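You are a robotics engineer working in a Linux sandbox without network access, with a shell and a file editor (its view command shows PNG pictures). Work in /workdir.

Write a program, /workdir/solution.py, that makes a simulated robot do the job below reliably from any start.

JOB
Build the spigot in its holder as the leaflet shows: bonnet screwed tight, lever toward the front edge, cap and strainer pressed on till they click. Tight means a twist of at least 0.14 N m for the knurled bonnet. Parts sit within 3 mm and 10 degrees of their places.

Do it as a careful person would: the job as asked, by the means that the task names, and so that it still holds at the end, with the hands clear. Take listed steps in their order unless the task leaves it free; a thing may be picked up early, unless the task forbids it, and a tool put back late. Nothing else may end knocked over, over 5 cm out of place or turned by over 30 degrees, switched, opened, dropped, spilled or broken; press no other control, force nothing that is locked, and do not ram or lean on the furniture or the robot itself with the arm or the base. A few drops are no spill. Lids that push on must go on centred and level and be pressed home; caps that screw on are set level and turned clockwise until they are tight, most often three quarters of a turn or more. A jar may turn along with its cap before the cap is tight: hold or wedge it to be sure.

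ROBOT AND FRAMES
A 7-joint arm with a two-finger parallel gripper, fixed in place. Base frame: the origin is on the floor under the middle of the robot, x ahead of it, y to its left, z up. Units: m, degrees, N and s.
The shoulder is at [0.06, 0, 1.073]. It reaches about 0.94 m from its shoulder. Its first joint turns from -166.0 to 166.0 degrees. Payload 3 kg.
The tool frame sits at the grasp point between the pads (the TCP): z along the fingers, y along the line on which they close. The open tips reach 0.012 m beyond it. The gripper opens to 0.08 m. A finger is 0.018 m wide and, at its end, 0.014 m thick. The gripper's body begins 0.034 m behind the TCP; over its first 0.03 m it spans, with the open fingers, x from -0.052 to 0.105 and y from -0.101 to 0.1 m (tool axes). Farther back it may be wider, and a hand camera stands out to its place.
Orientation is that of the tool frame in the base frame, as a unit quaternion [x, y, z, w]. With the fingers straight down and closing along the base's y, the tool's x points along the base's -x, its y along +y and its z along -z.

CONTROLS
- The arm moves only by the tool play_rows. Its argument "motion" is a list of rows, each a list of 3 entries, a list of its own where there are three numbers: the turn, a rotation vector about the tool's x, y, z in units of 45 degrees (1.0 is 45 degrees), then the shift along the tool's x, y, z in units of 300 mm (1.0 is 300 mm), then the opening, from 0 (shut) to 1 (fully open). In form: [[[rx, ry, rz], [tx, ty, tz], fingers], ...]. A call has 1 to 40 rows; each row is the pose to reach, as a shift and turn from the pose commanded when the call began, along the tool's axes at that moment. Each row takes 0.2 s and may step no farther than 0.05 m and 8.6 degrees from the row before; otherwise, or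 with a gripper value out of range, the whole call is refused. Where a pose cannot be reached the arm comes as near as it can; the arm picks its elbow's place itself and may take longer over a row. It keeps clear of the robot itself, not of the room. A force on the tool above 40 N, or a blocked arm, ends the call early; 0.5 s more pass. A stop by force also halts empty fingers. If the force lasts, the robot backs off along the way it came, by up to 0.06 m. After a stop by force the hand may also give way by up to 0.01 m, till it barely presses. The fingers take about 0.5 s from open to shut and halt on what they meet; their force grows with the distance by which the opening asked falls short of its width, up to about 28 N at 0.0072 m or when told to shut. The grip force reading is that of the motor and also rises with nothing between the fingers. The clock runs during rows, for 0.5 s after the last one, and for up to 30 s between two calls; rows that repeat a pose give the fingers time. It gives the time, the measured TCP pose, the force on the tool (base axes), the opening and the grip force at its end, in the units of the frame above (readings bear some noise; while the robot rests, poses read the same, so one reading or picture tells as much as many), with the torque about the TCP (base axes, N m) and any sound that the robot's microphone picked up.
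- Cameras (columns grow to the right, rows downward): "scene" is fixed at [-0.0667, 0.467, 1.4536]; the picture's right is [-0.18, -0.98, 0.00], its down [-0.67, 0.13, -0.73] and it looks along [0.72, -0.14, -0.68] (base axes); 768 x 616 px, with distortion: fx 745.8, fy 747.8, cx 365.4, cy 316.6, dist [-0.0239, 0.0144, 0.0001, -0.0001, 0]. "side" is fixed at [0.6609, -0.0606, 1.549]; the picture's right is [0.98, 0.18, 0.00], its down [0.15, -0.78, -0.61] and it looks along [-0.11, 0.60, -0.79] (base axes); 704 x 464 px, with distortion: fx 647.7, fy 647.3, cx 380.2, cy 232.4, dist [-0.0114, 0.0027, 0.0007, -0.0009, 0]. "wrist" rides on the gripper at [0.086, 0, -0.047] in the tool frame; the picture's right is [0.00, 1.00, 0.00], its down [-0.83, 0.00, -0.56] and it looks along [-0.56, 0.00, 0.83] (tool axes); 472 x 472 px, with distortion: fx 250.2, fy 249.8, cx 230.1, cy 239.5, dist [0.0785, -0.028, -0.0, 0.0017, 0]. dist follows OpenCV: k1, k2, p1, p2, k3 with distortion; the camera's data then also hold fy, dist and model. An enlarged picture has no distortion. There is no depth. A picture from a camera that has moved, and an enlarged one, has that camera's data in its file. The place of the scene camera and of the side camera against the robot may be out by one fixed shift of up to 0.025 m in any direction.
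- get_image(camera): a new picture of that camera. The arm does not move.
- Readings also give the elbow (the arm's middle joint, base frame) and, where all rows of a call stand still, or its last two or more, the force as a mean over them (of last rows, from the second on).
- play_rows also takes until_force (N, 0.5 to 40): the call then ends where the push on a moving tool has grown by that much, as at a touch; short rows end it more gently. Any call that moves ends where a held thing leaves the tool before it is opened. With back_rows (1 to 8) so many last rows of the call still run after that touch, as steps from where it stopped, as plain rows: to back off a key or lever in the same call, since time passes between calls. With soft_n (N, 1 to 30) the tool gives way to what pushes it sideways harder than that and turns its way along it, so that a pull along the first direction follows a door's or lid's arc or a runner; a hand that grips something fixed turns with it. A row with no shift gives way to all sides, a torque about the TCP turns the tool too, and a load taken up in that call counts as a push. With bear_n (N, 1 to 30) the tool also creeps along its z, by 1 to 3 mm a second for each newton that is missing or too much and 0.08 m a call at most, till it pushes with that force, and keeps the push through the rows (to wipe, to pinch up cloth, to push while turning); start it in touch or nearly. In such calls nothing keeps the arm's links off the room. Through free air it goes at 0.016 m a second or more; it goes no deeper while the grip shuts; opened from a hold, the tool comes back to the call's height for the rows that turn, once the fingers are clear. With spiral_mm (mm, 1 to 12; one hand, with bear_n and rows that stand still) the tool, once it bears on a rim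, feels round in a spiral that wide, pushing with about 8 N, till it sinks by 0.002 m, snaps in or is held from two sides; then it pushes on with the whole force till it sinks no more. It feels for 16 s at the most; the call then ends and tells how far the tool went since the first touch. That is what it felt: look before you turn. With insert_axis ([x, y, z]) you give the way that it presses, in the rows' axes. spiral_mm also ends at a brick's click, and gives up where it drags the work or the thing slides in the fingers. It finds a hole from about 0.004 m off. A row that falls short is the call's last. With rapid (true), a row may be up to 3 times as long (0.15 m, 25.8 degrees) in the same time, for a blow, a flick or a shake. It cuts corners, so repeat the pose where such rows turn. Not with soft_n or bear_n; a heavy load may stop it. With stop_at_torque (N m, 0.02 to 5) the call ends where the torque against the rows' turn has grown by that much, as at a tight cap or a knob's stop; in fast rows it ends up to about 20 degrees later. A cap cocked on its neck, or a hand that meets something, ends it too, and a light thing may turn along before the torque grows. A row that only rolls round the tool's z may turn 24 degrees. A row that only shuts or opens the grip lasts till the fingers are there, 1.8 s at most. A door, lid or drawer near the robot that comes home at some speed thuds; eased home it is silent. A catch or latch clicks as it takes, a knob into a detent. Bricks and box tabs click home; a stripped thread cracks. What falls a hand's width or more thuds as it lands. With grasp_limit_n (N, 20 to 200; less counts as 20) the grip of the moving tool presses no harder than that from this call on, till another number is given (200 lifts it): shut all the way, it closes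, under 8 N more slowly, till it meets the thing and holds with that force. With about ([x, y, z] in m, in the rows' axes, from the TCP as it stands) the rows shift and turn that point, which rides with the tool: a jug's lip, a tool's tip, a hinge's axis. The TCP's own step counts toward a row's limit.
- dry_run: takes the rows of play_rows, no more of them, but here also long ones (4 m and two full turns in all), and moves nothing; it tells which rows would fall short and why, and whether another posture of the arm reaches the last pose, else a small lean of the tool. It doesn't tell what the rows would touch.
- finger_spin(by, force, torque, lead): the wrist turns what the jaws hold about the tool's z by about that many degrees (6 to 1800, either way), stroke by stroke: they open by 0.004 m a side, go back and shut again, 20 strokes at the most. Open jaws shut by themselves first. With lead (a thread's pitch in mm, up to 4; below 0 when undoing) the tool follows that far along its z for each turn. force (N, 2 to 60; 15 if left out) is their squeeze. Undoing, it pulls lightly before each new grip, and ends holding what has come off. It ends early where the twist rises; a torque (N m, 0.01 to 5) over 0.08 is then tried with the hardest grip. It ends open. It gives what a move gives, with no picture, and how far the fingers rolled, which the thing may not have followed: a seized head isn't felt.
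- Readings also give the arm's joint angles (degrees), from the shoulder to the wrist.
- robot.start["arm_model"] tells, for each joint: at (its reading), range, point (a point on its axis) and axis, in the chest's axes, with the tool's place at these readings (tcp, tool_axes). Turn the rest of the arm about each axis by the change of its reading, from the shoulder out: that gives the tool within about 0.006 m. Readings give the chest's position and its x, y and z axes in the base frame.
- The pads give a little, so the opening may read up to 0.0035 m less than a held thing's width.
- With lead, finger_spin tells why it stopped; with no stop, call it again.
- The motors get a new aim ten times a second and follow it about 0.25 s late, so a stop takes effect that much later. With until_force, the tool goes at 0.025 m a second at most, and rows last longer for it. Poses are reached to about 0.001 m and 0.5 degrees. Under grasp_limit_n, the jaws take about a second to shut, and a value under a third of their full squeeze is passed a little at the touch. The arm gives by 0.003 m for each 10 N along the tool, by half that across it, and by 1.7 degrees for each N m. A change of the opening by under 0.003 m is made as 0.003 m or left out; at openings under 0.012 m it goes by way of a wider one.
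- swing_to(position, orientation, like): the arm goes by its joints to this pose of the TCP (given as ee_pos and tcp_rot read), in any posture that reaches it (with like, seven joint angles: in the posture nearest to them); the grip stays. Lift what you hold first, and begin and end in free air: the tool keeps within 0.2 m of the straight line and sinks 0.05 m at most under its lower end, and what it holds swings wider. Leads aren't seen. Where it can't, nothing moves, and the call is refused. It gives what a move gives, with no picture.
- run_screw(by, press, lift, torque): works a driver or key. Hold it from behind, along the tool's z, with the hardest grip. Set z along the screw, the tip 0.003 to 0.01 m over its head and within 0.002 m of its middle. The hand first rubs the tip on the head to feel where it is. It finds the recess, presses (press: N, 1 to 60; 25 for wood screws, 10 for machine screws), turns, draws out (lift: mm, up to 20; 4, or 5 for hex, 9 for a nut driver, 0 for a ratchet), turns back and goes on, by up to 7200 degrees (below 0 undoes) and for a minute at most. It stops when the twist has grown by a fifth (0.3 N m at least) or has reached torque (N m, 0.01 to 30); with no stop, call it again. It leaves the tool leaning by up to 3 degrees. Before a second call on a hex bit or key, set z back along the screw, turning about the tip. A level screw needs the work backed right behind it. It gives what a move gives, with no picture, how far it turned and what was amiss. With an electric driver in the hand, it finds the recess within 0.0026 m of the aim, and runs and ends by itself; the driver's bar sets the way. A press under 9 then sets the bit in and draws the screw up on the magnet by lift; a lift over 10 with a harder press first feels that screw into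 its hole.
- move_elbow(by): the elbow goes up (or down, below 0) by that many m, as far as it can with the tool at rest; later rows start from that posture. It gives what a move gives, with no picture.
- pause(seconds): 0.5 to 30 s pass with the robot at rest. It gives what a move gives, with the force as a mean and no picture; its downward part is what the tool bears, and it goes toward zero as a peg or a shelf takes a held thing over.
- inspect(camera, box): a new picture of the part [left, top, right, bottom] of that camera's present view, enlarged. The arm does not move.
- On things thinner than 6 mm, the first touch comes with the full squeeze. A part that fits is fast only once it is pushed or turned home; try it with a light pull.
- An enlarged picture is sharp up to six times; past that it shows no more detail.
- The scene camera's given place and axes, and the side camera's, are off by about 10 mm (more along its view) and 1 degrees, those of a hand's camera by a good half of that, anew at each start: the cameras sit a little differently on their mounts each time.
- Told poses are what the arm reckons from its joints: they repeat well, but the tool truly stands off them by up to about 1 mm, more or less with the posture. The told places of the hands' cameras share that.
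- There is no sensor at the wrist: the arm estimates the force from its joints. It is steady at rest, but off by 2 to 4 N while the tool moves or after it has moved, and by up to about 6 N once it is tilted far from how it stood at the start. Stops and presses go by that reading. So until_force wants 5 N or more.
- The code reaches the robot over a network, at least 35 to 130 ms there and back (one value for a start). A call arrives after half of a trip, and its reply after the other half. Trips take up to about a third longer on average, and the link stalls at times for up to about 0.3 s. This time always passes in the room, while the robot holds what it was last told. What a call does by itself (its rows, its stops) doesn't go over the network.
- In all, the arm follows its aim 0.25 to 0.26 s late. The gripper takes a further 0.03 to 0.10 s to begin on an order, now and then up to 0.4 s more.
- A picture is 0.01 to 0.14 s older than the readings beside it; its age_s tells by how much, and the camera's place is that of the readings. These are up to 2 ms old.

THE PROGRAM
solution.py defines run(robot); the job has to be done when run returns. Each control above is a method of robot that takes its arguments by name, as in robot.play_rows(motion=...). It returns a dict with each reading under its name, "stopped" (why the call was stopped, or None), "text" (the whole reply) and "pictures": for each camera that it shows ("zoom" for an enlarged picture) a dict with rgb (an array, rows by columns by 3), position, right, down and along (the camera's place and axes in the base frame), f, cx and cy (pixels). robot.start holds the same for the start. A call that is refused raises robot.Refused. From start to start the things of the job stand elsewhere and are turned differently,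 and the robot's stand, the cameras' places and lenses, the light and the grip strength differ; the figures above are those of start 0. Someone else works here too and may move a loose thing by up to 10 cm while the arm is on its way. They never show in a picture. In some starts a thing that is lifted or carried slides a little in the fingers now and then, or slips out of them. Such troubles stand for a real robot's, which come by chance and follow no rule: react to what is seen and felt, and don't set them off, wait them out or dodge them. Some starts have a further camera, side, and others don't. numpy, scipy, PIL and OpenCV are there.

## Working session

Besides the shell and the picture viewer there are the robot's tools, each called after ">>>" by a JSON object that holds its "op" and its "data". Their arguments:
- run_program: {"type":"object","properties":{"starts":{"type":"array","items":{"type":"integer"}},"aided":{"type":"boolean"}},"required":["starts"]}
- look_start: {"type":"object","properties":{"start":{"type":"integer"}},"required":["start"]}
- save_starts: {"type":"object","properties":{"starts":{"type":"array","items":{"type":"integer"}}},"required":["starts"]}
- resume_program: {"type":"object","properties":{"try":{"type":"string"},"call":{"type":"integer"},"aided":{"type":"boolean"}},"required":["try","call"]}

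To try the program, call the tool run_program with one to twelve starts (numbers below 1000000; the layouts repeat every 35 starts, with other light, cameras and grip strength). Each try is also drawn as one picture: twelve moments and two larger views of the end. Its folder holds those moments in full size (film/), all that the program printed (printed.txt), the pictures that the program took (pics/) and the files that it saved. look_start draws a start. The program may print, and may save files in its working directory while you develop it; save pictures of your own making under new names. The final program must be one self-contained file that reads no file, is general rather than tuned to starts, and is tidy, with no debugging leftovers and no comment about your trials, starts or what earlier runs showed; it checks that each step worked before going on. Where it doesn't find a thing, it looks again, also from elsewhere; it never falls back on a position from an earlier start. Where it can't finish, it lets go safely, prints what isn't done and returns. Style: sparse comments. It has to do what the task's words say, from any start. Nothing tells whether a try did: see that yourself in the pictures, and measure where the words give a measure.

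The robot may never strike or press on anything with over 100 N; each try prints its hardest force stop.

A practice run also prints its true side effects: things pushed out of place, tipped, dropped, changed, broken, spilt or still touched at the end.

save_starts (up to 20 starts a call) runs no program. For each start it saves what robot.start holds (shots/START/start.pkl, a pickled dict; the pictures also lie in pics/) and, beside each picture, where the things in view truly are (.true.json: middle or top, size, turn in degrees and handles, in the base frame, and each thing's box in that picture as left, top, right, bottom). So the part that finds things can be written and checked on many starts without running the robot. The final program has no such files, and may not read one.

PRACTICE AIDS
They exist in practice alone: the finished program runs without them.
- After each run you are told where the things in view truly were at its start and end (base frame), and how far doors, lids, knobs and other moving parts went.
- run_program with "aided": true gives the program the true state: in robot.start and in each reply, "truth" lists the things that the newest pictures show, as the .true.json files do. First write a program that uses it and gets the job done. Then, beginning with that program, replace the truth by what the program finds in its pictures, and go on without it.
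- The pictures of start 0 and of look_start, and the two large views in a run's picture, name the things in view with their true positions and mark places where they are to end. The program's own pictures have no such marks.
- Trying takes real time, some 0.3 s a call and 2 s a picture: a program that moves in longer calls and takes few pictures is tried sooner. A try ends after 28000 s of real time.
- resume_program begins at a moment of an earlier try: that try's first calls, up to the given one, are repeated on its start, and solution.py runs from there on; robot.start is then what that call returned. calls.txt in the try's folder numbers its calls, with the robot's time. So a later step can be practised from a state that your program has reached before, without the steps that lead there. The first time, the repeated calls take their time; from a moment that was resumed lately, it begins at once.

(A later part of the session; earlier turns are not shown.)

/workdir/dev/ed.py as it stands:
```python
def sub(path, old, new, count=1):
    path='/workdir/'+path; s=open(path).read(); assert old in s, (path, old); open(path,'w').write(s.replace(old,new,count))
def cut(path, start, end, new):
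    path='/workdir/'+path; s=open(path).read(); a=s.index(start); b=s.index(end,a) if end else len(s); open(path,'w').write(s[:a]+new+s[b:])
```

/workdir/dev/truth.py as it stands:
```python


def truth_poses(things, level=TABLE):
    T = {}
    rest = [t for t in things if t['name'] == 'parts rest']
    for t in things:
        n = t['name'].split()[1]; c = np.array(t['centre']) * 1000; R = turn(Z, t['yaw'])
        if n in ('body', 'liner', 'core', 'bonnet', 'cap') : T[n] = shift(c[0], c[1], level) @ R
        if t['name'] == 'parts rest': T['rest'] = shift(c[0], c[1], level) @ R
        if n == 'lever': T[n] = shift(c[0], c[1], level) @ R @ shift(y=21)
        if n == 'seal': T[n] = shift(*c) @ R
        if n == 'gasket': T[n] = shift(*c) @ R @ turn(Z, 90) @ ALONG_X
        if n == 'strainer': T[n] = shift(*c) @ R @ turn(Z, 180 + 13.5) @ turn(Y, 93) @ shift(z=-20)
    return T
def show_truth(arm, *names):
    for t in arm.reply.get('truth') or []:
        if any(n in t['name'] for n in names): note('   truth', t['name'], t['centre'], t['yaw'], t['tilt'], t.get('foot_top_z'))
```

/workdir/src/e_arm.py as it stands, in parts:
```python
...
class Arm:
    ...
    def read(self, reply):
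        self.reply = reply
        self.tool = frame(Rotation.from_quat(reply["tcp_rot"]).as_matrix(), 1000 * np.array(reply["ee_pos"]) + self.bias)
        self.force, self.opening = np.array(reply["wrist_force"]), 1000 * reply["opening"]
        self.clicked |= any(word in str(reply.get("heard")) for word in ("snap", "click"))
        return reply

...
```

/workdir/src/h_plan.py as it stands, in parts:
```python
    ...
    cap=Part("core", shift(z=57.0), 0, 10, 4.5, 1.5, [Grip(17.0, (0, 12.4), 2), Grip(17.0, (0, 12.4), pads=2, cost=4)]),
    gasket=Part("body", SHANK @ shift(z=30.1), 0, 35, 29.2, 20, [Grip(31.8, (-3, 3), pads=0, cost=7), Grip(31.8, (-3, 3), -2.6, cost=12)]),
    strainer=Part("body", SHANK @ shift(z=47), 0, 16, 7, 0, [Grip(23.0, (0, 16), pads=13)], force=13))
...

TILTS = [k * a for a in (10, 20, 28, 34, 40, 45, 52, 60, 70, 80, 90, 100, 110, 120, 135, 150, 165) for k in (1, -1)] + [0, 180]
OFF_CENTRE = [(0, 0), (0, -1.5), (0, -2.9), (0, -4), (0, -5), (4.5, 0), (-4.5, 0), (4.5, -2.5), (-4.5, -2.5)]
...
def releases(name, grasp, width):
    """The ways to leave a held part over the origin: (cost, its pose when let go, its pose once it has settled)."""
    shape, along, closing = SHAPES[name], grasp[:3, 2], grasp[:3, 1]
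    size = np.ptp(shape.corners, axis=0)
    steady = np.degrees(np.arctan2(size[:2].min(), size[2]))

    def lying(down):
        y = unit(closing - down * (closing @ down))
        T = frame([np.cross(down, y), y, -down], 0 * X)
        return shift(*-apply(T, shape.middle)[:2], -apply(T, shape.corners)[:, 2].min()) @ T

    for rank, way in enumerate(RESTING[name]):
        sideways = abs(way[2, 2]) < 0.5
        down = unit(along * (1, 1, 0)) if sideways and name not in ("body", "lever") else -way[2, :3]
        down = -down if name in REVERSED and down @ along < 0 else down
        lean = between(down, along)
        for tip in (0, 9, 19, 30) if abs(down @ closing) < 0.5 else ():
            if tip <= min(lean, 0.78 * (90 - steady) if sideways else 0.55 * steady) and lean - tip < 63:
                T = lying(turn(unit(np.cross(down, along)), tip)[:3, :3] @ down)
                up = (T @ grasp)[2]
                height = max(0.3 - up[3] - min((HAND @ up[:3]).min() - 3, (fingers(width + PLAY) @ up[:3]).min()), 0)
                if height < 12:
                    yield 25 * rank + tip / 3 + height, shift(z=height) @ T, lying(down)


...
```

```bash
cd /workdir; cat src/i_bench.py; cat src/g_room.py
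```

```text
# ---------------------------------------------------------------- looking about

class Unfinished(Exception):
    """The job can't go on."""


    """A step went wrong and is worth another try."""


FOUND = 0.45    # the share of a thing's edges that a picture must show
COLOURS = dict(seal=(1.5, 1.1), cap=(0.1, -0.3), gasket=(-0.45, -0.25), grey=(0.15, 0.07), wood=(1.3, 0.6))


class Bench:
    """Looks the bench over and keeps track of what is where."""

    def __init__(self, robot):
        self.arm = Arm(robot)
        self.room = Room(self.arm.joints)
        self.poses = self.room.poses
        self.built, self.doubts, self.fallen, self.last_seen = [], [], set(), {}
        self.holding, self.held = None, None

    def aimed(self, point, distance, roll, tilt):
        """The tool pose whose camera looks at a point from a distance, with the last joint near roll."""
        T = turn(Z, heading(point - self.arm.joints.shoulder) - roll) @ DOWN @ turn(Y, tilt)
        camera = T @ MOUNT
        return shift(*(point - distance * camera[:3, 2] - camera[:3, 3])) @ T

    def go(self, goal):
        """Travels to a pose. False if there is no clear way or the arm doesn't get there."""
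        arm = self.arm
        arm.raise_elbow()
        load = apply(self.held, skin_of(self.holding)) if self.holding else None
        way = self.room.route(arm.aim, goal, max(arm.opening, arm.asked), load)
        if way is None: note("   no route", arm.aim, goal)
        if way is None or arm.follow(way):
            return False
        return near(arm.tool, goal, 4, 2)

    def overlook(self, point, tilts=(34, 42, 50, 58, 66), rolls=(-160, -130)):
        """A wide picture of the bench round a point, from above all that stands there; None if out of reach."""
        arm = self.arm
        goals = [self.aimed(point, 405 / np.cos(np.radians(tilt - 34)), roll, tilt) for tilt in tilts for roll in rolls]
        for goal, slack in zip(goals, arm.joints.solve(goals)[0]):
            if slack > 12:
                arm.asked = 80
                if not ("leaflet" in self.poses and self.go(goal)):
                    arm.move(shift(z=max(TABLE + 310 - arm.aim[2, 3], 0)) @ arm.aim, 40)
                    arm.swing(goal)
                return arm.look(point, 2000)
        return None

    def others(self, name):
        things = [(shape_of(other), T) for other, T in self.poses.items() if other != name]
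        if self.holding not in (None, name):
            things.append((SHAPES[self.holding], self.arm.tool @ self.held))
        return things

    def sight(self, name, T, size=None):
        """A close picture of a thing, which knows what may hide parts of it."""
        shape = shape_of(name)
        middle = apply(T, shape.middle)
        view = self.arm.look(middle, size or min(2 * shape.radius + 14, 190))
        view.screens = [(finger_shape(self.arm.opening), view.tool, 0.3)]
        view.screens += [(other, P, -0.1) for other, P in self.others(name)
                         if norm(apply(P, other.middle) - middle) < other.radius + shape.radius + 40]
        note("   sight", name, view, [(shape, T)])
        return view

    def likeness(self, name, T, view, least=0.1):
        """How much of a part's near side has the part's colour in a view; 0 if less than the share least is in sight."""
        shape, points = SHAPES[name], apply(T, skin_of(name))
        facing = shape.distance(apply(inv(T), points - unit(view.eye - points))) < -0.4
        near = points[facing & ~hidden(points, view.eye, [(shape, T, -0.3)])]
        seen = near[view.inside(view.project(near)) & ~hidden(near, view.eye, view.screens)]
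        tint = np.transpose([sample(channel, view.project(seen)) for channel in tints(view)[:2]]) - self.bench[:2]
        colours = np.array(list(COLOURS))[norm(tint[:, None] - list(COLOURS.values()), axis=2).argmin(1)]
        return np.mean(colours == (name if name in COLOURS else "grey")) if len(seen) > least * len(near) else 0

    def credible(self, name, T, score, view, least=0.1):
        """Glossy parts mirror other colours, so the better the edges fit, the less is asked of the colour."""
        return score > 0.36 and self.likeness(name, T, view, least) > np.clip(1.1 - score, 0.3, 0.6)

    def vantage_points(self):
        """Where the holder seems to be in the fixed cameras' pictures, and then all round the robot."""
        shoulder = self.arm.joints.shoulder
        for camera, picture in self.arm.robot.start["pictures"].items():
            if camera != "wrist":
                yield from holder_spots(View(picture, told_pose(picture)), shoulder)[:2]
        for bearing in (0, 45, 90, -45, -90):
            yield apply(turn(Z, bearing), 600 * X) + (shoulder[0], shoulder[1], TABLE)

    def find_holder(self):
        for point in self.vantage_points():
            overview = self.overlook(point, (58, 66))
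            for spot in holder_spots(overview, self.arm.joints.shoulder)[:2] if overview else ():
                view = self.sight("holder", shift(*spot), 190)
                guesses = [shift(*spot) @ turn(Z, yaw) for yaw in range(0, 180, 10)]
                T, score = search(SHAPES["holder"], guesses, [view], (30, 30, 0), 3, (30, 30, 10, 1, 1, 20))
                note("holder", T, score)
                if score > 0.55:
                    self.poses["holder"] = arrow_first(view, T)
                    self.sightings, self.pads, self.leaflet_score = [(view, self.poses["holder"])], [], 0.3
                    self.learn_camera()
                    overview.pose = self.arm.camera(overview.tool)
                    self.bench = bench_tints(overview, self.poses["holder"])
                    note("bench", self.bench * 10)
                    return self.note_leaflet(overview)
        raise Unfinished("the holder was not found")

    def learn_camera(self):
        """Works out how the wrist camera sits on its mount from the open fingers and the views of the holder so far."""
        arm = self.arm
        if not self.pads:
            views = [arm.look(apply(arm.tool, (5, y, -4)), 52) for y in (-50, 50)]
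            T, score = search(SHAPES["pads"], [arm.tool], views, (15, 15, 15), 1.5, (10, 10, 10, 1, 1, 1))
            self.pads = [(view, T) for view in views] * bool(score > 0.6)
        arm.eye_error, self.poses["holder"], misfit = calibrate(self.sightings, self.pads, self.poses["holder"])
        self.room.level = self.poses["holder"][2, 3]
        note("calibration", len(self.sightings), len(self.pads), arm.eye_error, self.poses["holder"], misfit)
        return misfit

    def circle(self, point, count):
        """Takes the camera round a point, and yields at so many places."""
        for roll, tilt, distance in (-150, 5, 190), (-60, 5, 180), (40, 5, 190), (-100, 10, 220), (0, 10, 230), (-150, 25, 200), (-20, 34, 260):
            goal, self.arm.asked = self.aimed(point, distance, roll, tilt), 80
            if count and self.room.gap([goal], 80) > 15 and self.go(goal):
                count -= 1
                yield

    def circle_holder(self):
        """Close views of the holder from several sides make that exact."""
        for _ in self.circle(apply(self.poses["holder"], SHAPES["holder"].middle), 6):
            view = self.sight("holder", self.poses["holder"], 135)
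            T, score = search(SHAPES["holder"], [self.poses["holder"]], [view], (6, 6, 4), 2, (10, 10, 10, 2, 2, 2), keep=2)
            if score > FOUND:
                self.sightings.append((view, T))
                if self.learn_camera() < 2.5 and len(self.sightings) > 3:
                    return
        raise Unfinished("the wrist camera could not be matched to the holder")

    def note_leaflet(self, overview):
        T, score = find_leaflet(overview, self.poses["holder"])
        if score > self.leaflet_score:
            self.poses["leaflet"], self.leaflet_score = T, score

    def note_bottles(self, overview):
        for place in find_bottles(overview, self.poses["holder"]):
            known = [name for name, T in self.poses.items() if "bottle" in name and norm(T[:3, 3] - place) < 30]
            self.poses[known[0] if known else f"bottle {place.round()}"] = shift(*place)

    def find_rest(self, overview):
        """The rest, and whichever of its parts are still wanted and lie on it."""
        shape, centre = SHAPES["rest"], overview.on_level(overview.centre, self.room.level)
        slack, before = (10, 10, 0.3, 0, 0, 10), self.poses.get("rest")
        T = before
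        if T is None or refine(shape, T, [overview], slack, (3, 1.5))[1] < FOUND:
            T = search(shape, [shift(*centre) @ turn(Z, a) for a in range(0, 180, 6)], [overview], (300, 300, 0), 5, slack)[0]
        view = self.sight("rest", T)
        view.screens = view.screens[:1]
        T, score = search(shape, [T], [view], (6, 6, 0), 2, slack)
        note("rest", T, score)
        if score < 0.55 or norm(T[:3, 3] - self.poses["holder"][:3, 3]) > 330:
            return
        redness = tints(view)[1]
        self.poses["rest"] = T = max((T, T @ turn(Z, 180)), key=lambda P: P[:3, 0] @ before[:3, 0] if before is not None else
                                     sample(redness, view.project(apply(P, 9.5 * RING + (0, 56, 17.2)))).mean())
        for name, places in ON_REST.items():
            if name not in self.built and (name not in self.poses or before is None or abs(T - before).max() > 3):
                view = self.sight(name, T @ places[0], 85)
                P, score = search(SHAPES[name], [T @ P for P in places], [view], (15, 15, 0), 1.5, (5, 5, 0.7, 3, 3, 3))
                note(name, "on rest", inv(T) @ P, score, view, [(SHAPES[name], P)])
                if score > FOUND and self.credible(name, P, score, view, 0.4):
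                    self.poses[name] = P

    def fits(self, view, spot, names, extent):
        """For each way in which one of the named parts can lie, its best fit round a spot: (score, name, pose)."""
        foot = shift(spot[0], spot[1], self.room.level)
        for name in names:
            shape = SHAPES[name]
            for T in RESTING[name][:None if name in self.fallen else 1]:
                T = shift(*-apply(T, shape.middle) * (1, 1, 0)) @ T
                upright = abs(T[2, 2]) > 0.9
                yaws = range(0, (PARTS[name].period or 1) if upright else 360, 10)
                T, score = search(shape, [foot @ turn(Z, a) @ T for a in yaws], [view], (extent, extent, 0), 2, (10, 10, 0.7, 1, 1, 15))
                if score > 0.3 and upright and PARTS[name].period:
                    T, score = swivel(shape, T, [view], PARTS[name].period)
                if self.credible(name, T, score, view, 0.5) and self.room.clearance(apply(T, skin_of(name)), ignore=("bench",)) > -3:
                    yield score, name, T

    def identify(self, spot, names):
        """Takes a close picture of a spot, and a second of what shows there, and notes which of the named parts it is."""
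        for extent in (36, 16):
            view = self.sight("body", shift(spot[0], spot[1], self.room.level - 10), 150)
            score, name, T = max(self.fits(view, spot, names, extent), key=lambda fit: fit[0], default=(0, None, None))
            note("spot", inv(self.poses["holder"]) @ shift(*spot), name, score, view, [(SHAPES[name], T)] if name else [])
            if not name:
                return
            spot = apply(T, SHAPES[name].middle)
            if score > 0.72:
                break
        if score > FOUND:
            self.poses[name] = T

    def examine(self, name, spot):
        """Looks round a spot from several sides for a part that may lie anyhow and on anything. True if it is there."""
        shape, centre = SHAPES[name], np.r_[spot[:2], self.room.level]
        views = [self.sight(name, shift(*centre + 20 * Z - shape.middle), 170) for _ in self.circle(centre + 20 * Z, 3)]
        screens, best, least = [view.screens for view in views], None, FOUND
        for view in views:
            view.screens = view.screens[:1]
        offsets = grid((36, 36, 60), 3) + 60 * Z
        room = np.min([offsets[:, 2]] + [other.distance(apply(inv(T), centre + offsets)) for other, T in self.others(name)], 0)
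        guesses = [shift(*centre) @ R @ shift(*-shape.middle) for R in attitudes(name)]
        heights = [centre[2] - apply(T, shape.corners)[:, 2].min() for T in guesses]
        found = candidates(shape, [(T, offsets[(room > h / 2 - 1) & (room < h + 12)]) for T, h in zip(guesses, heights)], views, 3, 10)
        tips = [shift(*shape.middle) @ turn(tip) @ shift(*-shape.middle) for tip in grid((9, 9, 0), 4.5)]
        found = candidates(shape, [(T @ tip, grid((4, 4, 4), 1)) for T in found for tip in tips], views, 1, 14)
        for view, hiding in zip(views, screens):
            view.screens = hiding
        found = [refine(shape, T, views, (5, 5, 5, 12, 12, 12), (1.6, 1))[0] for T in found]
        for T in sorted(found, key=lambda T: -support(shape, T, views, reach=1))[:4]:
            T = swivel(shape, T, views, PARTS[name].period)[0]
            T = refine(shape, T, views, (3, 3, 3, 6, 6, 6), (1.6, 0.8))[0]
            singles = [(*refine(shape, T, [view], (0.6, 0.6, 0.6, 1, 1, 1), (0.8, 0.4, 0.25)), view) for view in views]
            overlap = max(-3 - self.room.clearance(apply(T, skin_of(name)), ignore=(name,)), 0)
            score = np.mean(sorted(score * self.credible(name, P, score, view) for P, score, view in singles)[-2:]) - overlap / 25
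            note('      try', T, np.array([10 * s[1] for s in singles]), np.array([10 * self.likeness(name, s[0], s[2]) for s in singles]), self.room.clearance(apply(T, skin_of(name)), ignore=(name,)))
            if score > least:
                best, least = T, score
        note("examined", name, inv(self.poses["holder"]) @ shift(*centre), best, least, *([views[0], [(shape, best)]] if best is not None else []))
        if best is not None:
            self.poses[name] = best
        return best is not None

    def missing(self):
        return [name for name in PARTS if name not in self.poses]

    def stations(self):
        points = apply(self.poses["holder"], [(140, -50, 0), (-200, -10, 0), (0, -140, 0), (0, 90, 0), (220, 40, 0)])
        return [(point, (-160, -130)) for point in points] + [(point, (-20, -60)) for point in points[:3]]

    def scan(self, point, rolls, effort):
        """Looks for the missing parts round a point. Returns the spots where something else seems to lie."""
        overview, tried = self.overlook(point, rolls=rolls), []
        if not overview:
            return []
        self.note_leaflet(overview)
        self.note_bottles(overview)
        if any(name not in self.poses for name in ON_REST):
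            self.find_rest(overview)
        while True:
            known = self.others(None) + [(finger_shape(80), overview.tool)]
            spots = part_spots(overview, self.poses["holder"], known, 0.004 if effort else 0.012)
            fresh = [spot for spot in spots if all(norm(spot - other) > 22 for other in tried)]
            if not fresh or not self.missing() or len(tried) > 8 + effort:
                return spots
            tried.append(fresh[0])
            self.identify(fresh[0], self.missing())

    def survey(self):
        """Looks the bench over on both sides of the holder, and from more places while a part is missing."""
        for k, station in enumerate(self.stations()):
            self.scan(*station, k)
            if k > 0 and not self.missing():
                return
            if k > 1:
                self.fallen.update(self.missing())
        note("survey failed", self.missing())

    def hunt(self, name):
        """Looks for a part that has gone astray, first round where it was last seen. True if it is found."""
        last, examined = np.r_[self.last_seen.get(name, self.poses["holder"][:3, 3])[:2], self.room.level], []
        for k, station in enumerate([(last, (-160, -130))] + self.stations()):
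            spots = self.scan(*station, k)[:3]
            if name in self.poses:
                if name in self.fallen:
                    self.examine(name, apply(self.poses[name], SHAPES[name].middle))
                return True
            if k > 1:
                self.fallen.add(name)
            spots += [last, self.poses["holder"][:3, 3]]
            spots += [apply(self.poses["rest"], y * Y) for y in (-56, 0, 56) if "rest" in self.poses]
            for spot in sorted(spots, key=lambda spot: norm(spot - last)) if name in self.fallen else ():
                if all(norm(spot - other) > 30 for other in examined):
                    examined.append(spot)
                    if self.examine(name, spot):
                        return True
        return False


# ---------------------------------------------------------------- keeping clear

HAND = hand_shape().skin(10)
FINGERS = finger_shape(20).skin(3.5)


def fingers(opening):
    return FINGERS + np.sign(FINGERS) * Y * (opening - 20) / 2


def shape_of(name):
    return SHAPES[name.split()[0]]


@cache
def skin_of(name):
    return SHAPES[name].skin(4)


class Room:
    """What stands where, and how near the robot comes to it."""

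    def __init__(self, joints):
        self.joints, self.level, self.poses = joints, TABLE, {}

    def clearance(self, points, radius=0.0, ignore=()):
        """The least gap between balls round points and the room, up to 30 mm."""
        least = 30 if "bench" in ignore else min(30, points[:, 2].min() - radius - self.level + 0.5)
        for name, T in self.poses.items():
            shape = shape_of(name)
            near = norm(points - apply(T, shape.middle), axis=1) < shape.radius + radius + max(least, 0)
            if name not in ignore and near.any():
                least = min(least, shape.distance(apply(inv(T), points[near])).min() - radius)
        return least

    def gap(self, poses, opening, load=None, ignore=(), enough=0.5, spare=3):
        """The least gap between the room and the robot with its load, which is points in the tool's frame.

        With an opening of None the fingers don't count. Once the gap is below enough, it isn't worked out further.
        There is no gap unless the joints keep spare degrees from their limits."""
        poses, least = np.array(poses), 30
        for points, radius in (HAND, 3), (None if opening is None else fingers(opening), 0), (load, 0):
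            if points is not None:
                placed = points @ poses[:, :3, :3].transpose(0, 2, 1) + poses[:, None, :3, 3]
                least = min(least, self.clearance(placed.reshape(-1, 3), radius, ignore))
            if least < enough:
                return least
        slack, joints, _ = self.joints.solve(poses)
        elbow, wrist, flange = joints[:, 3], joints[:, 4], poses[:, :3, 3] - 207 * poses[:, :3, 2]
        links = np.vstack([wrist + k * (elbow - wrist) for k in (0, 0.15, 0.3, 0.45, 0.6)] + [(wrist + flange) / 2])
        return min(least, self.clearance(links, 68, ignore)) if slack.min() > spare else -np.inf

    def route(self, A, B, opening, load=None):
        """The lowest way from A to B that goes up, across and down with room to spare, or None."""
        need = max(min(self.gap([A, B], opening, load, enough=-3, spare=-2), 8) - 1.5, -3)
        for height in min(A[2, 3], B[2, 3]) + np.array([0, 15, 30, 50, 70, 90, 120, 160, 210, 280]):
            up, over = (shift(z=max(height - T[2, 3], 0)) @ T for T in (A, B))
            across = [up] + self.joints.path(up, over, 15)
            upright = self.joints.path(A, up, 15) + self.joints.path(over, B, 15)
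            if self.gap(across, opening, load, enough=12) > 12 and self.gap(upright, opening, load, enough=need, spare=-2) > need:
                legs = [self.joints.path(a, b, 30) for a, b in ((A, up), (up, over), (over, B)) if not np.allclose(a, b)]
                return [T for leg in legs for T in leg + leg[-1:]][:-1] or [B]
        return None
```

```bash
cd /workdir; cat src/e_arm.py; cat dev/t39.py dev/t40.py dev/t7.py
```

```text
# ---------------------------------------------------------------- the arm

DOWN = turn(Y, 180)
MOUNT = frame(np.transpose([Y, (-0.8267, 0, -0.5627), (-0.5627, 0, 0.8267)]), (85.7, 0, -46.6))


def lean_of(T):
    """The turn about a level axis that takes a tool from upright to T."""
    return unit(np.cross(-Z, T[:3, 2])) * between(-Z, T[:3, 2])


class Joints:
    """The arm's geometry: which posture reaches a pose, and where its links are then."""

    def __init__(self, start):
        model = start["arm_model"]
        chest = frame(np.transpose(start["chest axes"]), 1000 * np.array(start["chest position"]))
        self.zero, self.range = np.array(model["at"]), np.array(model["range"])
        self.points = apply(chest, 1000 * np.array(model["point"]))
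        self.axes = unit(np.array(model["axis"]) @ chest[:3, :3].T)
        self.tool = chest @ frame(np.transpose(model["tool_axes"]), 1000 * np.array(model["tcp"]))
        self.shoulder = self.points[0]

    def bearing(self, T):
        return heading(T[:3, 3] - 200 * T[:3, 2] - self.shoulder)

    def roll(self, T):
        """About what the last joint reads at a pose."""
        yaw = heading(-(turn(-lean_of(T)) @ T)[:3, 0])
        middle = self.range[6].mean()
        return wrap(self.bearing(T) - yaw - middle) + middle

    def forward(self, angles):
        R, t = np.tile(np.eye(3), (len(angles), 1, 1)), np.zeros((len(angles), 3))
        points, axes = [], []
        for k in range(7):
            points.append(R @ self.points[k] + t)
            axes.append(R @ self.axes[k])
            step = Rotation.from_rotvec(axes[k] * (angles[:, [k]] - self.zero[k]), degrees=True).as_matrix()
            R, t = step @ R, np.einsum("nij,nj->ni", step, t - points[k]) + points[k]
        return R @ self.tool[:3, :3], R @ self.tool[:3, 3] + t, np.stack(points, 1), np.stack(axes, 1)

    def solve(self, poses):
        """For each pose: the room (degrees) left to the joints' limits, below 0 if out of reach, their places and their angles."""
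        poses = np.array(poses)
        angles = np.array([(self.bearing(T), 45, 0, 85, 0, 55, self.roll(T)) for T in poses])
        limits = self.range.copy()
        limits[3, 0] = 32  # the elbow is straight here
        mobility = np.array([1, 1, 0.15, 1, 0.6, 1, 1])
        for k in range(24):
            R, p, points, axes = self.forward(angles)
            twist = Rotation.from_matrix(poses[:, :3, :3] @ R.transpose(0, 2, 1)).as_rotvec()
            error = np.c_[(poses[:, :3, 3] - p) / 300, twist]
            J = np.concatenate([np.cross(axes, p[:, None] - points) / 300, axes], 2) * mobility[:, None]
            damped = J.transpose(0, 2, 1) @ J + (0.02 if k < 6 else 0.001) * np.eye(6)
            step = np.degrees(J @ np.linalg.solve(damped, error[..., None]))[..., 0] * mobility
            step /= np.maximum(1, abs(step).max(1, keepdims=True) / 20)
            angles = np.clip(angles + step, *limits.T)
        room = np.minimum(angles - limits[:, 0], limits[:, 1] - angles).min(1)
        return np.where(abs(error).max(1) < 0.002, room, -1), points, angles

    def path(self, A, B, step=20.0):
        """Poses from A to B: straight, and rolling the way that the last joint can go."""
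        yaw = wrap(self.bearing(B) - self.bearing(A)) - self.roll(B) + self.roll(A)
        first, last = lean_of(A), lean_of(B)
        way = B[:3, 3] - A[:3, 3]
        n = int(max(norm(way) / step, (abs(yaw) + norm(last - first)) / 8)) + 1
        upright = turn(-first) @ A
        return [frame((turn(first + k * (last - first)) @ turn(Z, k * yaw) @ upright)[:3, :3], A[:3, 3] + k * way)
                for k in np.arange(1, n + 1) / n]


class Arm:
    """Moves the tool and takes pictures. Poses are in the frame that the wrist camera's told place gives."""

    def __init__(self, robot):
        self.robot, self.joints = robot, Joints(robot.start)
        self.bias, self.eye_error, self.clicked = np.zeros(3), np.eye(4), False
        self.read(robot.start)
        self.aim, self.asked = self.tool, 80.0

    def read(self, reply):
        self.reply = reply
        self.tool = frame(Rotation.from_quat(reply["tcp_rot"]).as_matrix(), 1000 * np.array(reply["ee_pos"]) + self.bias)
        self.force, self.opening = np.array(reply["wrist_force"]), 1000 * reply["opening"]
        self.clicked |= any(word in str(reply.get("heard")) for word in ("snap", "click"))
        return reply

    def rows(self, poses):
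        steps = [inv(self.aim) @ T for T in poses]
        return [[(rotvec(D) / 45).tolist(), (D[:3, 3] / 300).tolist(), float(self.asked / 80)] for D in steps]

    def play(self, poses, loaded=False, **options):
        """One call. Returns why it stopped, or None. loaded: something may keep the tool from its aim."""
        reply = self.read(self.robot.play_rows(motion=self.rows(poses), **options))
        off = np.r_[poses[-1][:3, 3] - self.tool[:3, 3], rotvec(poses[-1] @ inv(self.tool))]
        slack = np.repeat([40, 10] if loaded else [0.6, 0.3], 3) * (not reply["stopped"])
        self.aim = nudge(self.tool, np.clip(off, -slack, slack), self.tool[:3, 3])
        if reply["stopped"]: note("   stopped:", reply["stopped"], self.force)
        return reply["stopped"]

    def follow(self, poses, **options):
        for k in range(0, len(poses), 20):
            stopped = self.play(poses[k:k + 20] + poses[-1:] * (k + 20 >= len(poses)), **options)
            if stopped:
                return stopped

    def move(self, goal, step=20.0, **options):
        return self.follow(self.joints.path(self.aim, goal, step), **options)

    def swing(self, goal):
        """Goes to a pose high up by the joints, which puts the elbow on top."""
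        with suppress(self.robot.Refused):
            self.read(self.robot.swing_to(position=((goal[:3, 3] - self.bias) / 1000).tolist(),
                                          orientation=Rotation.from_matrix(goal[:3, :3]).as_quat().tolist(),
                                          like=self.joints.solve([goal])[2][0].tolist()))
            self.aim = self.tool
        self.move(goal, 40)

    def raise_elbow(self):
        """The arm chooses its own posture, and that may drift away from the one that is reckoned with."""
        sag = self.joints.solve([self.tool])[1][0, 3, 2] - 1000 * self.reply["elbow"][2]
        if sag > 70:
            self.read(self.robot.move_elbow(by=sag / 1000))
            note("   elbow raised", sag, self.reply["joint angles"])

    def settle(self, goal):
        """Goes to a pose close by as exactly as the arm can."""
        for _ in range(3):
            stopped = self.move(goal, 8)
            if stopped or abs(self.aim - goal)[:3, 3].max() < 0.1 and abs(rotvec(goal @ inv(self.aim))).max() < 0.1:
                return stopped

    def ease(self):
        """Takes back the push that the tool exerts."""
        if norm(self.aim[:3, 3] - self.tool[:3, 3]) > 0.8:
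            self.move(self.tool)

    def push(self, end, way, force, beyond, until_click, off):
        """Pushes along way in small steps, till the force is reached or the tool is so far beyond the pose end.

        It begins off its line by the vector off, and takes what it bears on back to that line."""
        # The arm yields less along the line from its shoulder, so a straight push is aimed a little aside.
        line = unit(self.tool[:3, 3] - self.joints.shoulder)
        give = way - 0.7 * line * (line @ way)
        aside, idle, lag = give / (give @ way) - way, self.force, 0.0
        for _ in range(40):
            gone = (self.tool - end)[:3, 3] @ way
            if gone > beyond or lag > 30 or (idle - self.force) @ way > force or until_click and self.clicked:
                break
            if self.play([shift(*(gone + lag + 2.5) * way + lag * aside + np.clip(1.5 - lag / 3, -0.3, 1) * off) @ end] * 2, loaded=True):
                break
            lag = (self.aim - self.tool)[:3, 3] @ way
            note("   push %.1f lag %.1f" % (gone, lag), self.force - idle, (self.tool - end)[:3, 3], self.clicked)

    def grip(self, opening):
        self.asked = np.clip(opening, 0, 80)
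        self.play([self.aim] * 2)

    def spin(self, angle, torque, pitch):
        """Turns what stands between the fingers. True if the torque was reached."""
        reply = self.read(self.robot.finger_spin(by=angle, force=20, torque=torque, lead=pitch))
        self.aim, self.asked = self.tool, min(self.opening, 80)
        note("   spin", reply["stopped"], reply.get("fingers rolled"), reply.get("strokes"), self.tool, reply["text"][-160:].replace("\n", "; "))
        return "torque" in reply["text"]

    def camera(self, tool):
        return tool @ MOUNT @ self.eye_error

    def picture(self, camera, box):
        picture = self.robot.inspect(camera=camera, box=[int(round(v)) for v in box])["pictures"]["zoom"]
        if camera != "wrist":
            return View(picture, told_pose(picture))
        tool = told_pose(picture) @ inv(MOUNT)
        change = tool[:3, 3] - self.tool[:3, 3]
        self.bias, self.tool, self.aim = self.bias + change, tool, shift(*change) @ self.aim
        view = View(picture, self.camera(tool))
        view.tool = tool
        return view

    def look(self, point, size, camera="wrist"):
        """An enlarged picture of about size mm round a point."""
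        lens = self.robot.start["pictures"][camera]
        p = apply(inv(self.camera(self.tool) if camera == "wrist" else told_pose(lens)), point)
        ray, depth = p[:2] / max(p[2], 1), max(p[2], 1)
        square = min(ray @ ray, 1.5)
        at = (lens["cx"], lens["cy"]) + lens["f"] * ray * (1 + lens["dist"][0] * square + lens["dist"][1] * square ** 2)
        limit = np.array(lens["rgb"].shape[1::-1]) - 1
        half = limit / 2 * np.clip(lens["f"] * size / depth / limit.min(), 0.17, 1)
        at = np.clip(at, half, limit - half)
        return self.picture(camera, np.r_[at - half, at + half])
__name__='x'
exec(open('dev/t7.py').read())
rng=np.random.default_rng(1)
name=sys.argv[1]; way=int(sys.argv[2])
for s in map(int,sys.argv[3:]):
    room=layout(s); pl=Planner(room)
    for n,p in PARTS.items():
        seat=room.poses[p.base]@p.seat
        if n==name: break
        room.poses[n]=seat
    room.poses.pop(name,None); out=[]
    for k in range(4):
        while True:
            T=room.poses['holder']@shift(rng.uniform(-220,160),rng.uniform(-170,100))@turn(Z,rng.uniform(0,360))@RESTING[name][way]
            if room.clearance(apply(T,skin_of(name)),ignore=('bench',))>8: break
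        room.poses[name]=T; log=''; pl.used=[]; t0=time.time()
        for step in range(4):
            r=pl.plan(name,room.poses[name],seat,DOWN)
            if r is not None:
                P=r.lying@r.grasp; del room.poses[name]; g=pl.deliver(name,seat,inv(r.grasp),r.width)[0]@r.grasp
                log+=f'{between(-Z,P[:3,2]):.0f}>{between(-Z,g[:3,2]):.0f}w{r.width:.0f}'; break
            r=pl.plan_aside(name,room.poses[name],DOWN)
            if r is None: log+='STUCK'; del room.poses[name]; break
            P=r.lying@r.grasp; del room.poses[name]; c,g,st=pl.leave(name,r.grasp,r.width,pl.free_spots(name)); room.poses[name]=st; pl.used.append(st); h=round(apply(g,SHAPES[name].corners)[:,2].min()-740)
            log+=f'aside({between(-Z,P[:3,2]):.0f}>{between(-Z,(g@r.grasp)[:3,2]):.0f}w{r.width:.0f} z{st[2,2]:.0f} tip{between(g[:3,2],st[:3,2]):.0f} h{h}) '
        else: del room.poses[name]; log+='LOOP'
        out.append(log+' %.0fs'%(time.time()-t0))
    print(name,way,s,' | '.join(out),flush=True)
__name__='x'
exec(open('dev/t7.py').read())
import collections
name='gasket'
room=layout(int(sys.argv[1])); pl=Planner(room)
for n,p in PARTS.items():
    seat=room.poses[p.base]@p.seat
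    if n==name: break
    room.poses[n]=seat
room.poses[name]=room.poses['holder']@shift(-140,-90)@RESTING[name][1]
t=time.time(); hs=list(pl.holds(name,room.poses[name],DOWN)); print(len(hs),time.time()-t)
c=collections.Counter()
for h,_ in hs:
    for x,z in OFF_CENTRE:
        m=h._replace(grasp=h.grasp@shift(x*h.across,0,z))
        if pl.pick_cost(name,m)<np.inf: c[h.grip.cost,round(between(-Z,(h.lying@h.grasp)[:3,2])),x,z]+=1
print(sorted(c.items()),time.time()-t)
t=time.time(); r=pl.plan_aside(name,room.poses[name],DOWN); print('aside',r and (between(-Z,(r.lying@r.grasp)[:3,2]),r.grip),time.time()-t,flush=True)
t=time.time(); r=pl.plan(name,room.poses[name],seat,DOWN); print('plan',r and (between(-Z,(r.lying@r.grasp)[:3,2]),r.grip),time.time()-t)
exec(open('dev/lib.py').read()); exec(open('dev/truth.py').read())
import json
def note(*a): pass
def layout(s):
    things={}
    for f in glob.glob(f'shots/{s}/pics/*.true.json'):
        for t in json.load(open(f))['things']: things[t['name']+(str(t['yaw']) if 'bottle' in t['name'] else '')]=t
    d=pickle.load(open(f'shots/{s}/start.pkl','rb')); room=Room(Joints(d)); room.poses.update(truth_poses(list(things.values())))
    bs=[t for t in things.values() if 'bottle' in t['name']]
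    KN={0:(593.6,473.3,-45),1:(435,556.6,0),4:(771.8,85.4,-45),5:(535.3,503.3,0),7:(384.6,555.4,0),8:(535.7,505,0)}
    if s in KN: H=shift(*KN[s][:2],740)@turn(Z,KN[s][2])
    elif bs:
        yaw=-45 if any(round(t['yaw']) in(-70,-45,-20) for t in bs) else 0; b=bs[0]
        H=shift(b['centre'][0]*1000,b['centre'][1]*1000,740)@turn(Z,yaw)@shift(312,5-85*round((b['yaw']-yaw)/25))
    else:
        pic=d['pictures']['scene']; v=View(pic,told_pose(pic)); rest=room.poses.get('rest',room.poses.get('liner'))
        sp=min(holder_spots(v,room.joints.shoulder),key=lambda p:np.linalg.norm(p-rest[:3,3]))
        H=search(SHAPES['holder'],[shift(*sp)@turn(Z,a) for a in (0,-45)],[v],(30,30,0),2,(10,10,0,0,0,0))[0]
    room.poses['holder']=H
    for k in(-1,0,1): room.poses[f'bottle {k}']=H@shift(-312,-5+85*k)
    if 'spigot leaflet' in things: L=things['spigot leaflet']; room.poses['leaflet']=shift(L['centre'][0]*1000,L['centre'][1]*1000,740)@turn(Z,L['yaw'])@shift(y=-96)
    if 'stem seal' in things and 'shank gasket' in things:
        g,sl=(np.array(things[k]['centre'])*1000 for k in('shank gasket','stem seal')); room.poses['rest']=shift(g[0],g[1],740)@turn(Z,heading(sl-g)-90)
    if 'rest' in room.poses:
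        for n,P in ON_REST.items(): room.poses[n]=room.poses['rest']@P[0]
    return room
if __name__=='__main__':
  for s in map(int,sys.argv[1:]):
    room=layout(s)
    if room is None: print(s,'no bottles'); continue
    pl=Planner(room); out=[]; t=time.time()
    for n,p in PARTS.items():
        seat=room.poses[p.base]@p.seat
        if n in room.poses:
            r=pl.plan(n,room.poses[n],seat,DOWN)
            if r is None: out.append(f'{n} NONE')
            else:
                T=r[0]@r[1]; del room.poses[n]; g,drop=pl.deliver(n,seat,inv(r[1]),r.width); g=g@r[1]
                out.append(f'{n[:3]} {between(-Z,T[:3,2]):.0f}>{between(-Z,g[:3,2]):.0f}'+('' if r.width==p.grips[0].width else f'w{r.width:.0f}')+('' if drop==p.drop else f'd{drop:.0f}'))
        else: out.append(f'{n[:3]} ?')
        room.poses[n]=seat
        if n in PRESSES: e=pl.pressing(n,PRESSES[n][-1],seat,p.drop); out[-1]+=' pNONE' if e is None else f' p{between(-Z,e[:3,2]):.0f}'
    print(s,'|'.join(out),f'{time.time()-t:.0f}s',flush=True)
```

```bash
cd /workdir; cat src/c_parts.py | sed -n 1,208p; cat dev/run_d1.py
```

```text
# ---------------------------------------------------------------- the things of the job
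# The holder's x runs from spout to shank and its y away from the front edge. Round parts lie along their z.

ALONG_X = turn(Y, 90)
FLOOR = 34.1
SHANK = shift(z=17.55) @ ALONG_X
RINGS = dict(seal=(5.46, 12.87, 2.35, 1.0), gasket=(8.4, 15.88, 3.05, 1.22))
ARROW = [(-19.2, -27, 56.3), (-6.05, -32.1, 56.3), (-6.05, -21.9, 56.3)]


def holder_shape():
    s = Shape(3.0)
    w, l, top = 21.8, 33.83, 55.85
    s.box((-32, 32), (-56, 56), (0, 8))
    s.box((-w, w), (-l, l), (8, FLOOR))
    for j in (-1, 1):
        s.prism([(-FLOOR, j * l), (-top, j * l), (-top, j * 19.6), (2 - top, j * 17.6), (-FLOOR, j * 17.6)], -w, w, ALONG_X)
        s.line((-w, j * 19.6, top), (-w, j * l, top), (w, j * l, top), (w, j * 19.6, top), (-w, j * 19.6, top))
        s.line((-17.8, j * 17.6, top - 2), (17.8, j * 17.6, top - 2))
        s.line((-17.8, j * 17.6, FLOOR), (17.8, j * 17.6, FLOOR))
        s.line((-w, j * l, 8), (w, j * l, 8))
        s.line((j * w, -l, 8), (j * w, l, 8))
        s.line((j * w, -8.75, FLOOR), (j * w, 8.75, FLOOR))
        for i in (-1, 1):
            s.box((i * 17.8, i * w), (j * 8.75, j * 17.6), (FLOOR, top - 0.5))
            s.line((i * w, j * l, 8), (i * w, j * l, top))
            for x in (17.8, w):
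                s.line((i * x, j * 8.75, FLOOR), (i * x, j * 8.75, top - 3))
            s.circle(3.16, 8.75, shift(i * 20.05, j * 45.05))
    s.line(*ARROW, ARROW[0])
    return s.finished((0, 0, 36))


def shank_shape():
    s = Shape(1.0)
    s.tube(0, 8.02, 27.05, 60.6, SHANK)
    s.tube(0, 6.5, 60, 62.1, SHANK, outlined=False)
    for r, x in (8.02, 60.65), (6.53, 62.1):
        s.circle(r, x, SHANK)
    return s.finished(apply(SHANK, (0, 0, 58)))


def body_shape():
    s = Shape()
    s.add(shank_shape(), np.eye(4))
    s.tube(13.4, 17.05, 0.7, 35)
    s.tube(0, 16, 0, 2.5, outlined=False)
    s.tube(14.7, 16.7, 30, 35.55, outlined=False)
    s.tube(0, 8, 15, 24, SHANK, outlined=False)
    s.tube(0, 15.8, 24.1, 27.05, SHANK)
    s.tube(0, 7.5, -40, -16, SHANK)
    s.tube(0, 7.5, 3, 22, shift(x=-43), outlined=False)
    for r, z in (16.75, 35.55), (14.67, 35.55), (13.4, 34.2), (17.05, 0.7):
        s.circle(r, z)
    for x in (24.1, 27.05):
        s.circle(15.8, x, SHANK)
    return s.finished((0, 0, 25))


def liner_shape():
    s = Shape()
    s.tube(10.35, 13.02, 0.8, 29.5)
    for r, z in (13.02, 29.9), (11.2, 29.95), (10.35, 29.2), (13.02, 0.8), (11.2, 0.05), (10.35, 0.8):
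        s.circle(r, z)
    for angle in (0, 90, 180, 270):
        s.port(13.02, 3.42, 15, angle)
    return s.finished((0, 0, 18))


def core_shape():
    s = Shape(1.0)
    s.tube(0, 10.02, 1, 29.9)
    s.tube(0, 5, 29.9, 44.35)
    s.box((-3.9, 3.9), (-2.8, 2.8), (44, 56.9))
    s.tube(0, 2.62, 56.9, 65.25)
    s.tube(0, 1.8, 65, 66.05, outlined=False)
    for r, z in (10.02, 1), (9.7, 29.9), (5, 29.9), (5, 44.35), (2.62, 65.25), (1.8, 66.05):
        s.circle(r, z)
    for k in (-1, 1):
        a, b = 3.9 * k, 2.8 * k
        s.line((a, -b, 46), (a, -b, 56.9), (a, b, 56.9))
        s.line((a, b, 46), (a, b, 56.9), (-a, b, 56.9))
        s.port(10.02, 3.9, 14.9, 90 * k)
    return s.finished((0, 0, 35))


def ring_shape(name, width=99.0):
    """The rings are soft: between the fingers they are only so wide along their y."""
    inner, outer, half, lead = RINGS[name]
    squeeze = max(1 - width / 2 / outer, 0)
    s, T = Shape(), np.diag([1 + squeeze / 7, 1 - squeeze, 1, 1])
    s.lathe([(inner, lead - half), (inner + lead, -half), (outer, -half), (outer, half), (inner + lead, half), (inner, half - lead)], T)
    s.barrels += [(T, outer, -half, half)] * 3
    for k in (-1, 1):
        for r, z in (outer, half), (inner + lead, half), (inner, half - lead):
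            s.circle(r, k * z, T)
    return s.finished((0, 0, 0))


def bonnet_shape():
    s = Shape()
    s.tube(5.53, 20.75, 12, 20.05)
    s.tube(17.5, 21, 0.2, 12)
    for r, z in (20.72, 20.05), (5.53, 20.05), (21, 0.3):
        s.circle(r, z)
    return s.finished((0, 0, 15))


def lever_shape():
    s = Shape()
    s.box((-6, 6), (-51, -4), (0, 12))
    for k in (-1, 1):
        s.box((k * 4.5, k * 9.9), (-5, 5), (0, 12))
        s.prism([(-9.9, k * 3.4), (9.9, k * 3.4), (9.3, k * 6), (5.5, k * 9.8), (-5.5, k * 9.8), (-9.3, k * 6)], 0, 12)
    for z in (0.1, 12):
        for k in (-1, 1):
            s.line((k * 5.98, -48, z), (k * 5.98, -9.93, z), (k * 9.32, -6.6, z))
            s.line((k * 9.94, -4, z), (k * 9.94, 3, z))
            s.line((k * 3.4, -51.7, z), (k * 5.6, -49.6, z))
            s.line((k * 6, 8.9, z), (k * 9, 5.9, z))
        s.line((-2.5, -52.05, z), (2.5, -52.05, z))
        s.line((-3, 9.85, z), (3, 9.85, z))
    s.line((-4.47, -3.38, 12), (4.47, -3.38, 12), (4.47, 3.38, 12), (-4.47, 3.38, 12), (-4.47, -3.38, 12))
    return s.finished((0, -12, 9))


def cap_shape():
    s = Shape(1.0)
    s.tube(0, 8.52, 0.05, 12.4)
    s.lathe([(0, 12.4), (8.5, 12.4), (6, 14.9), (0, 14.9)])
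    for r, z in (8.52, 0.05), (8.52, 12.4), (6, 14.9):
        s.circle(r, z)
    return s.finished((0, 0, 9))


def strainer_shape():
    s = Shape()
    s.tube(8.35, 11.48, 0.05, 16)
    s.tube(0, 10.52, 16, 37)
    s.lathe([(0, 37), (10.5, 37), (7.5, 40), (0, 40)])
    for r, z in (11.45, 0), (9.67, 0), (8.35, 1.3), (11.45, 16), (7.55, 40):
        s.circle(r, z)
    return s.finished((0, 0, 14))


def rest_shape():
    s = Shape(4.0)
    s.box((-24, 24), (-80, 80), (0, 5))
    for z in (0, 5):
        s.line((-24, -80, z), (24, -80, z), (24, 80, z), (-24, 80, z), (-24, -80, z))
    s.tube(0, 8, 5, 12.5, shift(y=56), outlined=False)
    for k in (-1, 1):
        s.box((k * 3.7, k * 7.5), (-13.75, 13.75), (5, 13.5))
        s.box((-3.3, 3.3), (k * 13.5, k * 17), (5, 13))
        s.box((-13.5, 13.5), (k * 9.7 - 56, k * 12.8 - 56), (5, 10))
    return s.finished((0, 0, 5))


def bottle_shape():
    s = Shape(3.0)
    s.lathe([(0, 0), (29, 0), (29, 100), (17, 145), (0, 145)])
    s.circle(13.5, 145)
    return s.finished((0, 0, 70))


def leaflet_shape():
    """A wall that leans back from the leaflet's front edge."""
    s = Shape()
    s.prism([(0, -5), (-275, 175), (-275, 220), (0, 220)], -650, 260, ALONG_X)
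    return s.finished((0, 0, 0))


def finger_shape(opening):
    s = Shape()
    for k in (-1, 1):
        y = opening / 2
        s.box((-9, 9), (k * y, k * (y + 14)), (-6, 12))
        s.prism([(6, k * (y + 7)), (6, k * (y + 15)), (40, k * (y + 27)), (40, k * (y + 12))], -10.5, 10.5, ALONG_X)
    return s.finished((0, 0, 0))


def pad_shape():
    """The edges that the wrist camera sees of the open fingers."""
    s = Shape(0.8)
    for k in (-1, 1):
        s.line((7.5, k * 43, 10.68), (7.5, k * 50, 10.68))
        s.line((-9, k * 43.5, -5.5), (-9, k * 48, -5.5))
        s.line((8.73, k * 54.33, -4), (8.72, k * 54.26, 8))
        s.line((9, k * 49.36, -4), (8.72, k * 49.49, 8))
    return s.finished((0, 0, 0))


def hand_shape():
    s = Shape()
    s.prism([(17, -34), (28, -90), (-28, -90), (-17, -34)], -102, 102, turn(X, 90))
    s.box((-32, 32), (-102, 102), (-125, -90))
    s.box((-53, -20), (-22, 22), (-86, -42))
    s.box((76, 114), (-19, 19), (-83, -44))
    s.prism([(20, -82), (80, -58), (85, -80), (25, -104)], -10, 10, turn(X, 90))
    s.tube(0, 50, -290, -105, outlined=False)
    return s.finished((0, 0, -60))


SHAPES = dict(holder=holder_shape(), rest=rest_shape(), body=body_shape(), liner=liner_shape(), core=core_shape(),
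              seal=ring_shape("seal"), bonnet=bonnet_shape(), lever=lever_shape(), cap=cap_shape(),
              gasket=ring_shape("gasket"), strainer=strainer_shape(),
              shank=shank_shape(), leaflet=leaflet_shape(), bottle=bottle_shape(), pads=pad_shape())


def let_fall(job, way, k):
    arm = job.arm
    k = min(k, len(way) - 1)
    way = (way + way[-1:] * 3)[:k + 3]
    rows = arm.rows(way)
    for r in rows[k:]: r[2] = min(1.0, (job.width + 14) / 80)
    arm.asked = job.width + 14
    arm.read(arm.robot.play_rows(motion=rows)); arm.aim = arm.tool
    arm.play([arm.aim] * 4)


def run(robot):
    job = Job(robot); arm = job.arm
    rng = np.random.default_rng(int(abs(robot.start['pictures']['wrist']['f']) * 1000))
    drops = []
    try:
        job.find_holder(); job.survey(); job.circle_holder()
        for name in ['seal', 'gasket', 'strainer', 'cap', 'lever', 'bonnet', 'core', 'liner', 'body']:
            try:
                if name not in job.poses: continue
                origin = job.poses[name]
                if not job.grasp(name, lambda T: job.planner.plan_aside(name, T, arm.tool)): continue
                job.lift()
                goal = frame(arm.tool[:3, :3], apply(job.poses['holder'], (0, 0, 135)))
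                way = job.room.route(arm.aim, goal, arm.opening, apply(job.held, skin_of(name)))
                if way is None: way = arm.joints.path(arm.aim, shift(z=80) @ arm.aim, 25)
                k = int(rng.choice([2, 3, 3, 4, 5, 6, 8]))
                let_fall(job, way, k)
                job.holding = None; at = arm.tool[:3, 3]
                ov = job.overlook(np.r_[at[:2], job.room.level])
                t = [t for t in arm.reply['truth'] if t['name'].split()[1] == name and norm(np.array(t['centre']) * 1000 - at) < 500]
                note('dropped', name, k, 'from', origin[:3, 3], 'at', at, t and (t[0]['centre'], t[0]['yaw'], t[0]['tilt']))
                if not t: continue
                spot = np.array(t[0]['centre']) * 1000 + rng.uniform(-15, 15, 3) * (1, 1, 0); spot[2] = job.room.level + 10
                views = [arm.look(spot, 150).index for _ in job.circle(spot, 3)]
                drops.append(dict(name=name, at=at, truth=t[0], spot=spot, overview=ov.index, views=views, poses=dict(job.poses), bench=job.bench, level=job.room.level))
            except Again as e:
                note('AGAIN', e); job.holding = None
    except Exception as e:
        note('FAILED', _tb.format_exc()); print('FAILED', repr(e))
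    _save(drops=drops)
```

```bash
cd /workdir; export OMP_NUM_THREADS=1; sed -i 's/Grip(31.8, (-3, 3), -2.6, cost=12)/Grip(31.8, (-3, 4), -2.6, cost=12)/' src/h_plan.py; timeout 500 python3 dev/t40.py 12
```

```text
960 0.36316609382629395
[((12, 0, -4.5, -2.5), 21), ((12, 0, -4.5, 0), 21), ((12, 0, 0, -1.5), 21), ((12, 0, 0, 0), 21), ((12, 0, 4.5, -2.5), 21), ((12, 0, 4.5, 0), 21), ((12, 10, -4.5, 0), 20), ((12, 10, 0, 0), 41), ((12, 10, 4.5, 0), 22), ((12, 20, -4.5, 0), 14), ((12, 20, 0, 0), 37), ((12, 20, 4.5, 0), 23), ((12, 28, 0, 0), 22), ((12, 34, 0, 0), 17), ((12, 40, 0, 0), 9), ((12, 45, 0, -1.5), 5), ((12, 45, 0, 0), 5)] 35.17235326766968
aside (np.float64(0.0), Grip(width=31.8, span=(-3, 4), floor=-2.6, pads=-99.0, turns=(0, 15, 30, 45, 60, 75, 90, 105, 120, 135, 150, 165, 180, 195, 210, 225, 240, 255, 270, 285, 300, 315, 330, 345), at=(0, 0), cost=12)) 7.889512062072754
plan None 13.713009357452393
```

```bash
cd /workdir; export OMP_NUM_THREADS=1; python3 - <<'E'
exec(open('dev/ed.py').read())
sub('src/h_plan.py','(10, 20, 28, 34,','(10, 20, 25, 29, 34,')
sub('src/h_plan.py','lean - tip < 63','lean - tip < 66')
sub('src/h_plan.py','if height < 12:','if height < 18:')
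E
timeout 200 python3 dev/t40.py 12 | cut -c1-1200; timeout 350 python3 dev/t39.py gasket 1 12 0
```

```text
1039 0.4063289165496826
[((12, 0, -4.5, -2.5), 21), ((12, 0, -4.5, 0), 21), ((12, 0, 0, -1.5), 21), ((12, 0, 0, 0), 21), ((12, 0, 4.5, -2.5), 21), ((12, 0, 4.5, 0), 21), ((12, 10, -4.5, 0), 20), ((12, 10, 0, 0), 41), ((12, 10, 4.5, 0), 22), ((12, 20, -4.5, 0), 14), ((12, 20, 0, 0), 37), ((12, 20, 4.5, 0), 23), ((12, 25, -4.5, 0), 13), ((12, 25, 0, 0), 36), ((12, 25, 4.5, 0), 23), ((12, 29, 0, 0), 21), ((12, 34, 0, 0), 17), ((12, 40, 0, 0), 9), ((12, 45, 0, -1.5), 5), ((12, 45, 0, 0), 5)] 41.92531657218933
aside (np.float64(25.000000000000004), Grip(width=31.8, span=(-3, 4), floor=-2.6, pads=-99.0, turns=(0, 15, 30, 45, 60, 75, 90, 105, 120, 135, 150, 165, 180, 195, 210, 225, 240, 255, 270, 285, 300, 315, 330, 345), at=(0, 0), cost=12)) 9.792936325073242
plan None 14.610357999801636
gasket 1 12 aside(10>10w32 z1 tip0 h0) aside(25>65w32 z0 tip0 h16) 0>20w6 44s | aside(25>65w32 z0 tip0 h16) 0>20w6 20s | aside(25>65w32 z0 tip0 h16) 0>20w6 24s | aside(25>65w32 z0 tip0 h16) 0>20w6 25s
gasket 1 0 25>65w32 16s | 25>65w32 16s | 25>65w32 14s | 25>65w32 17s
```

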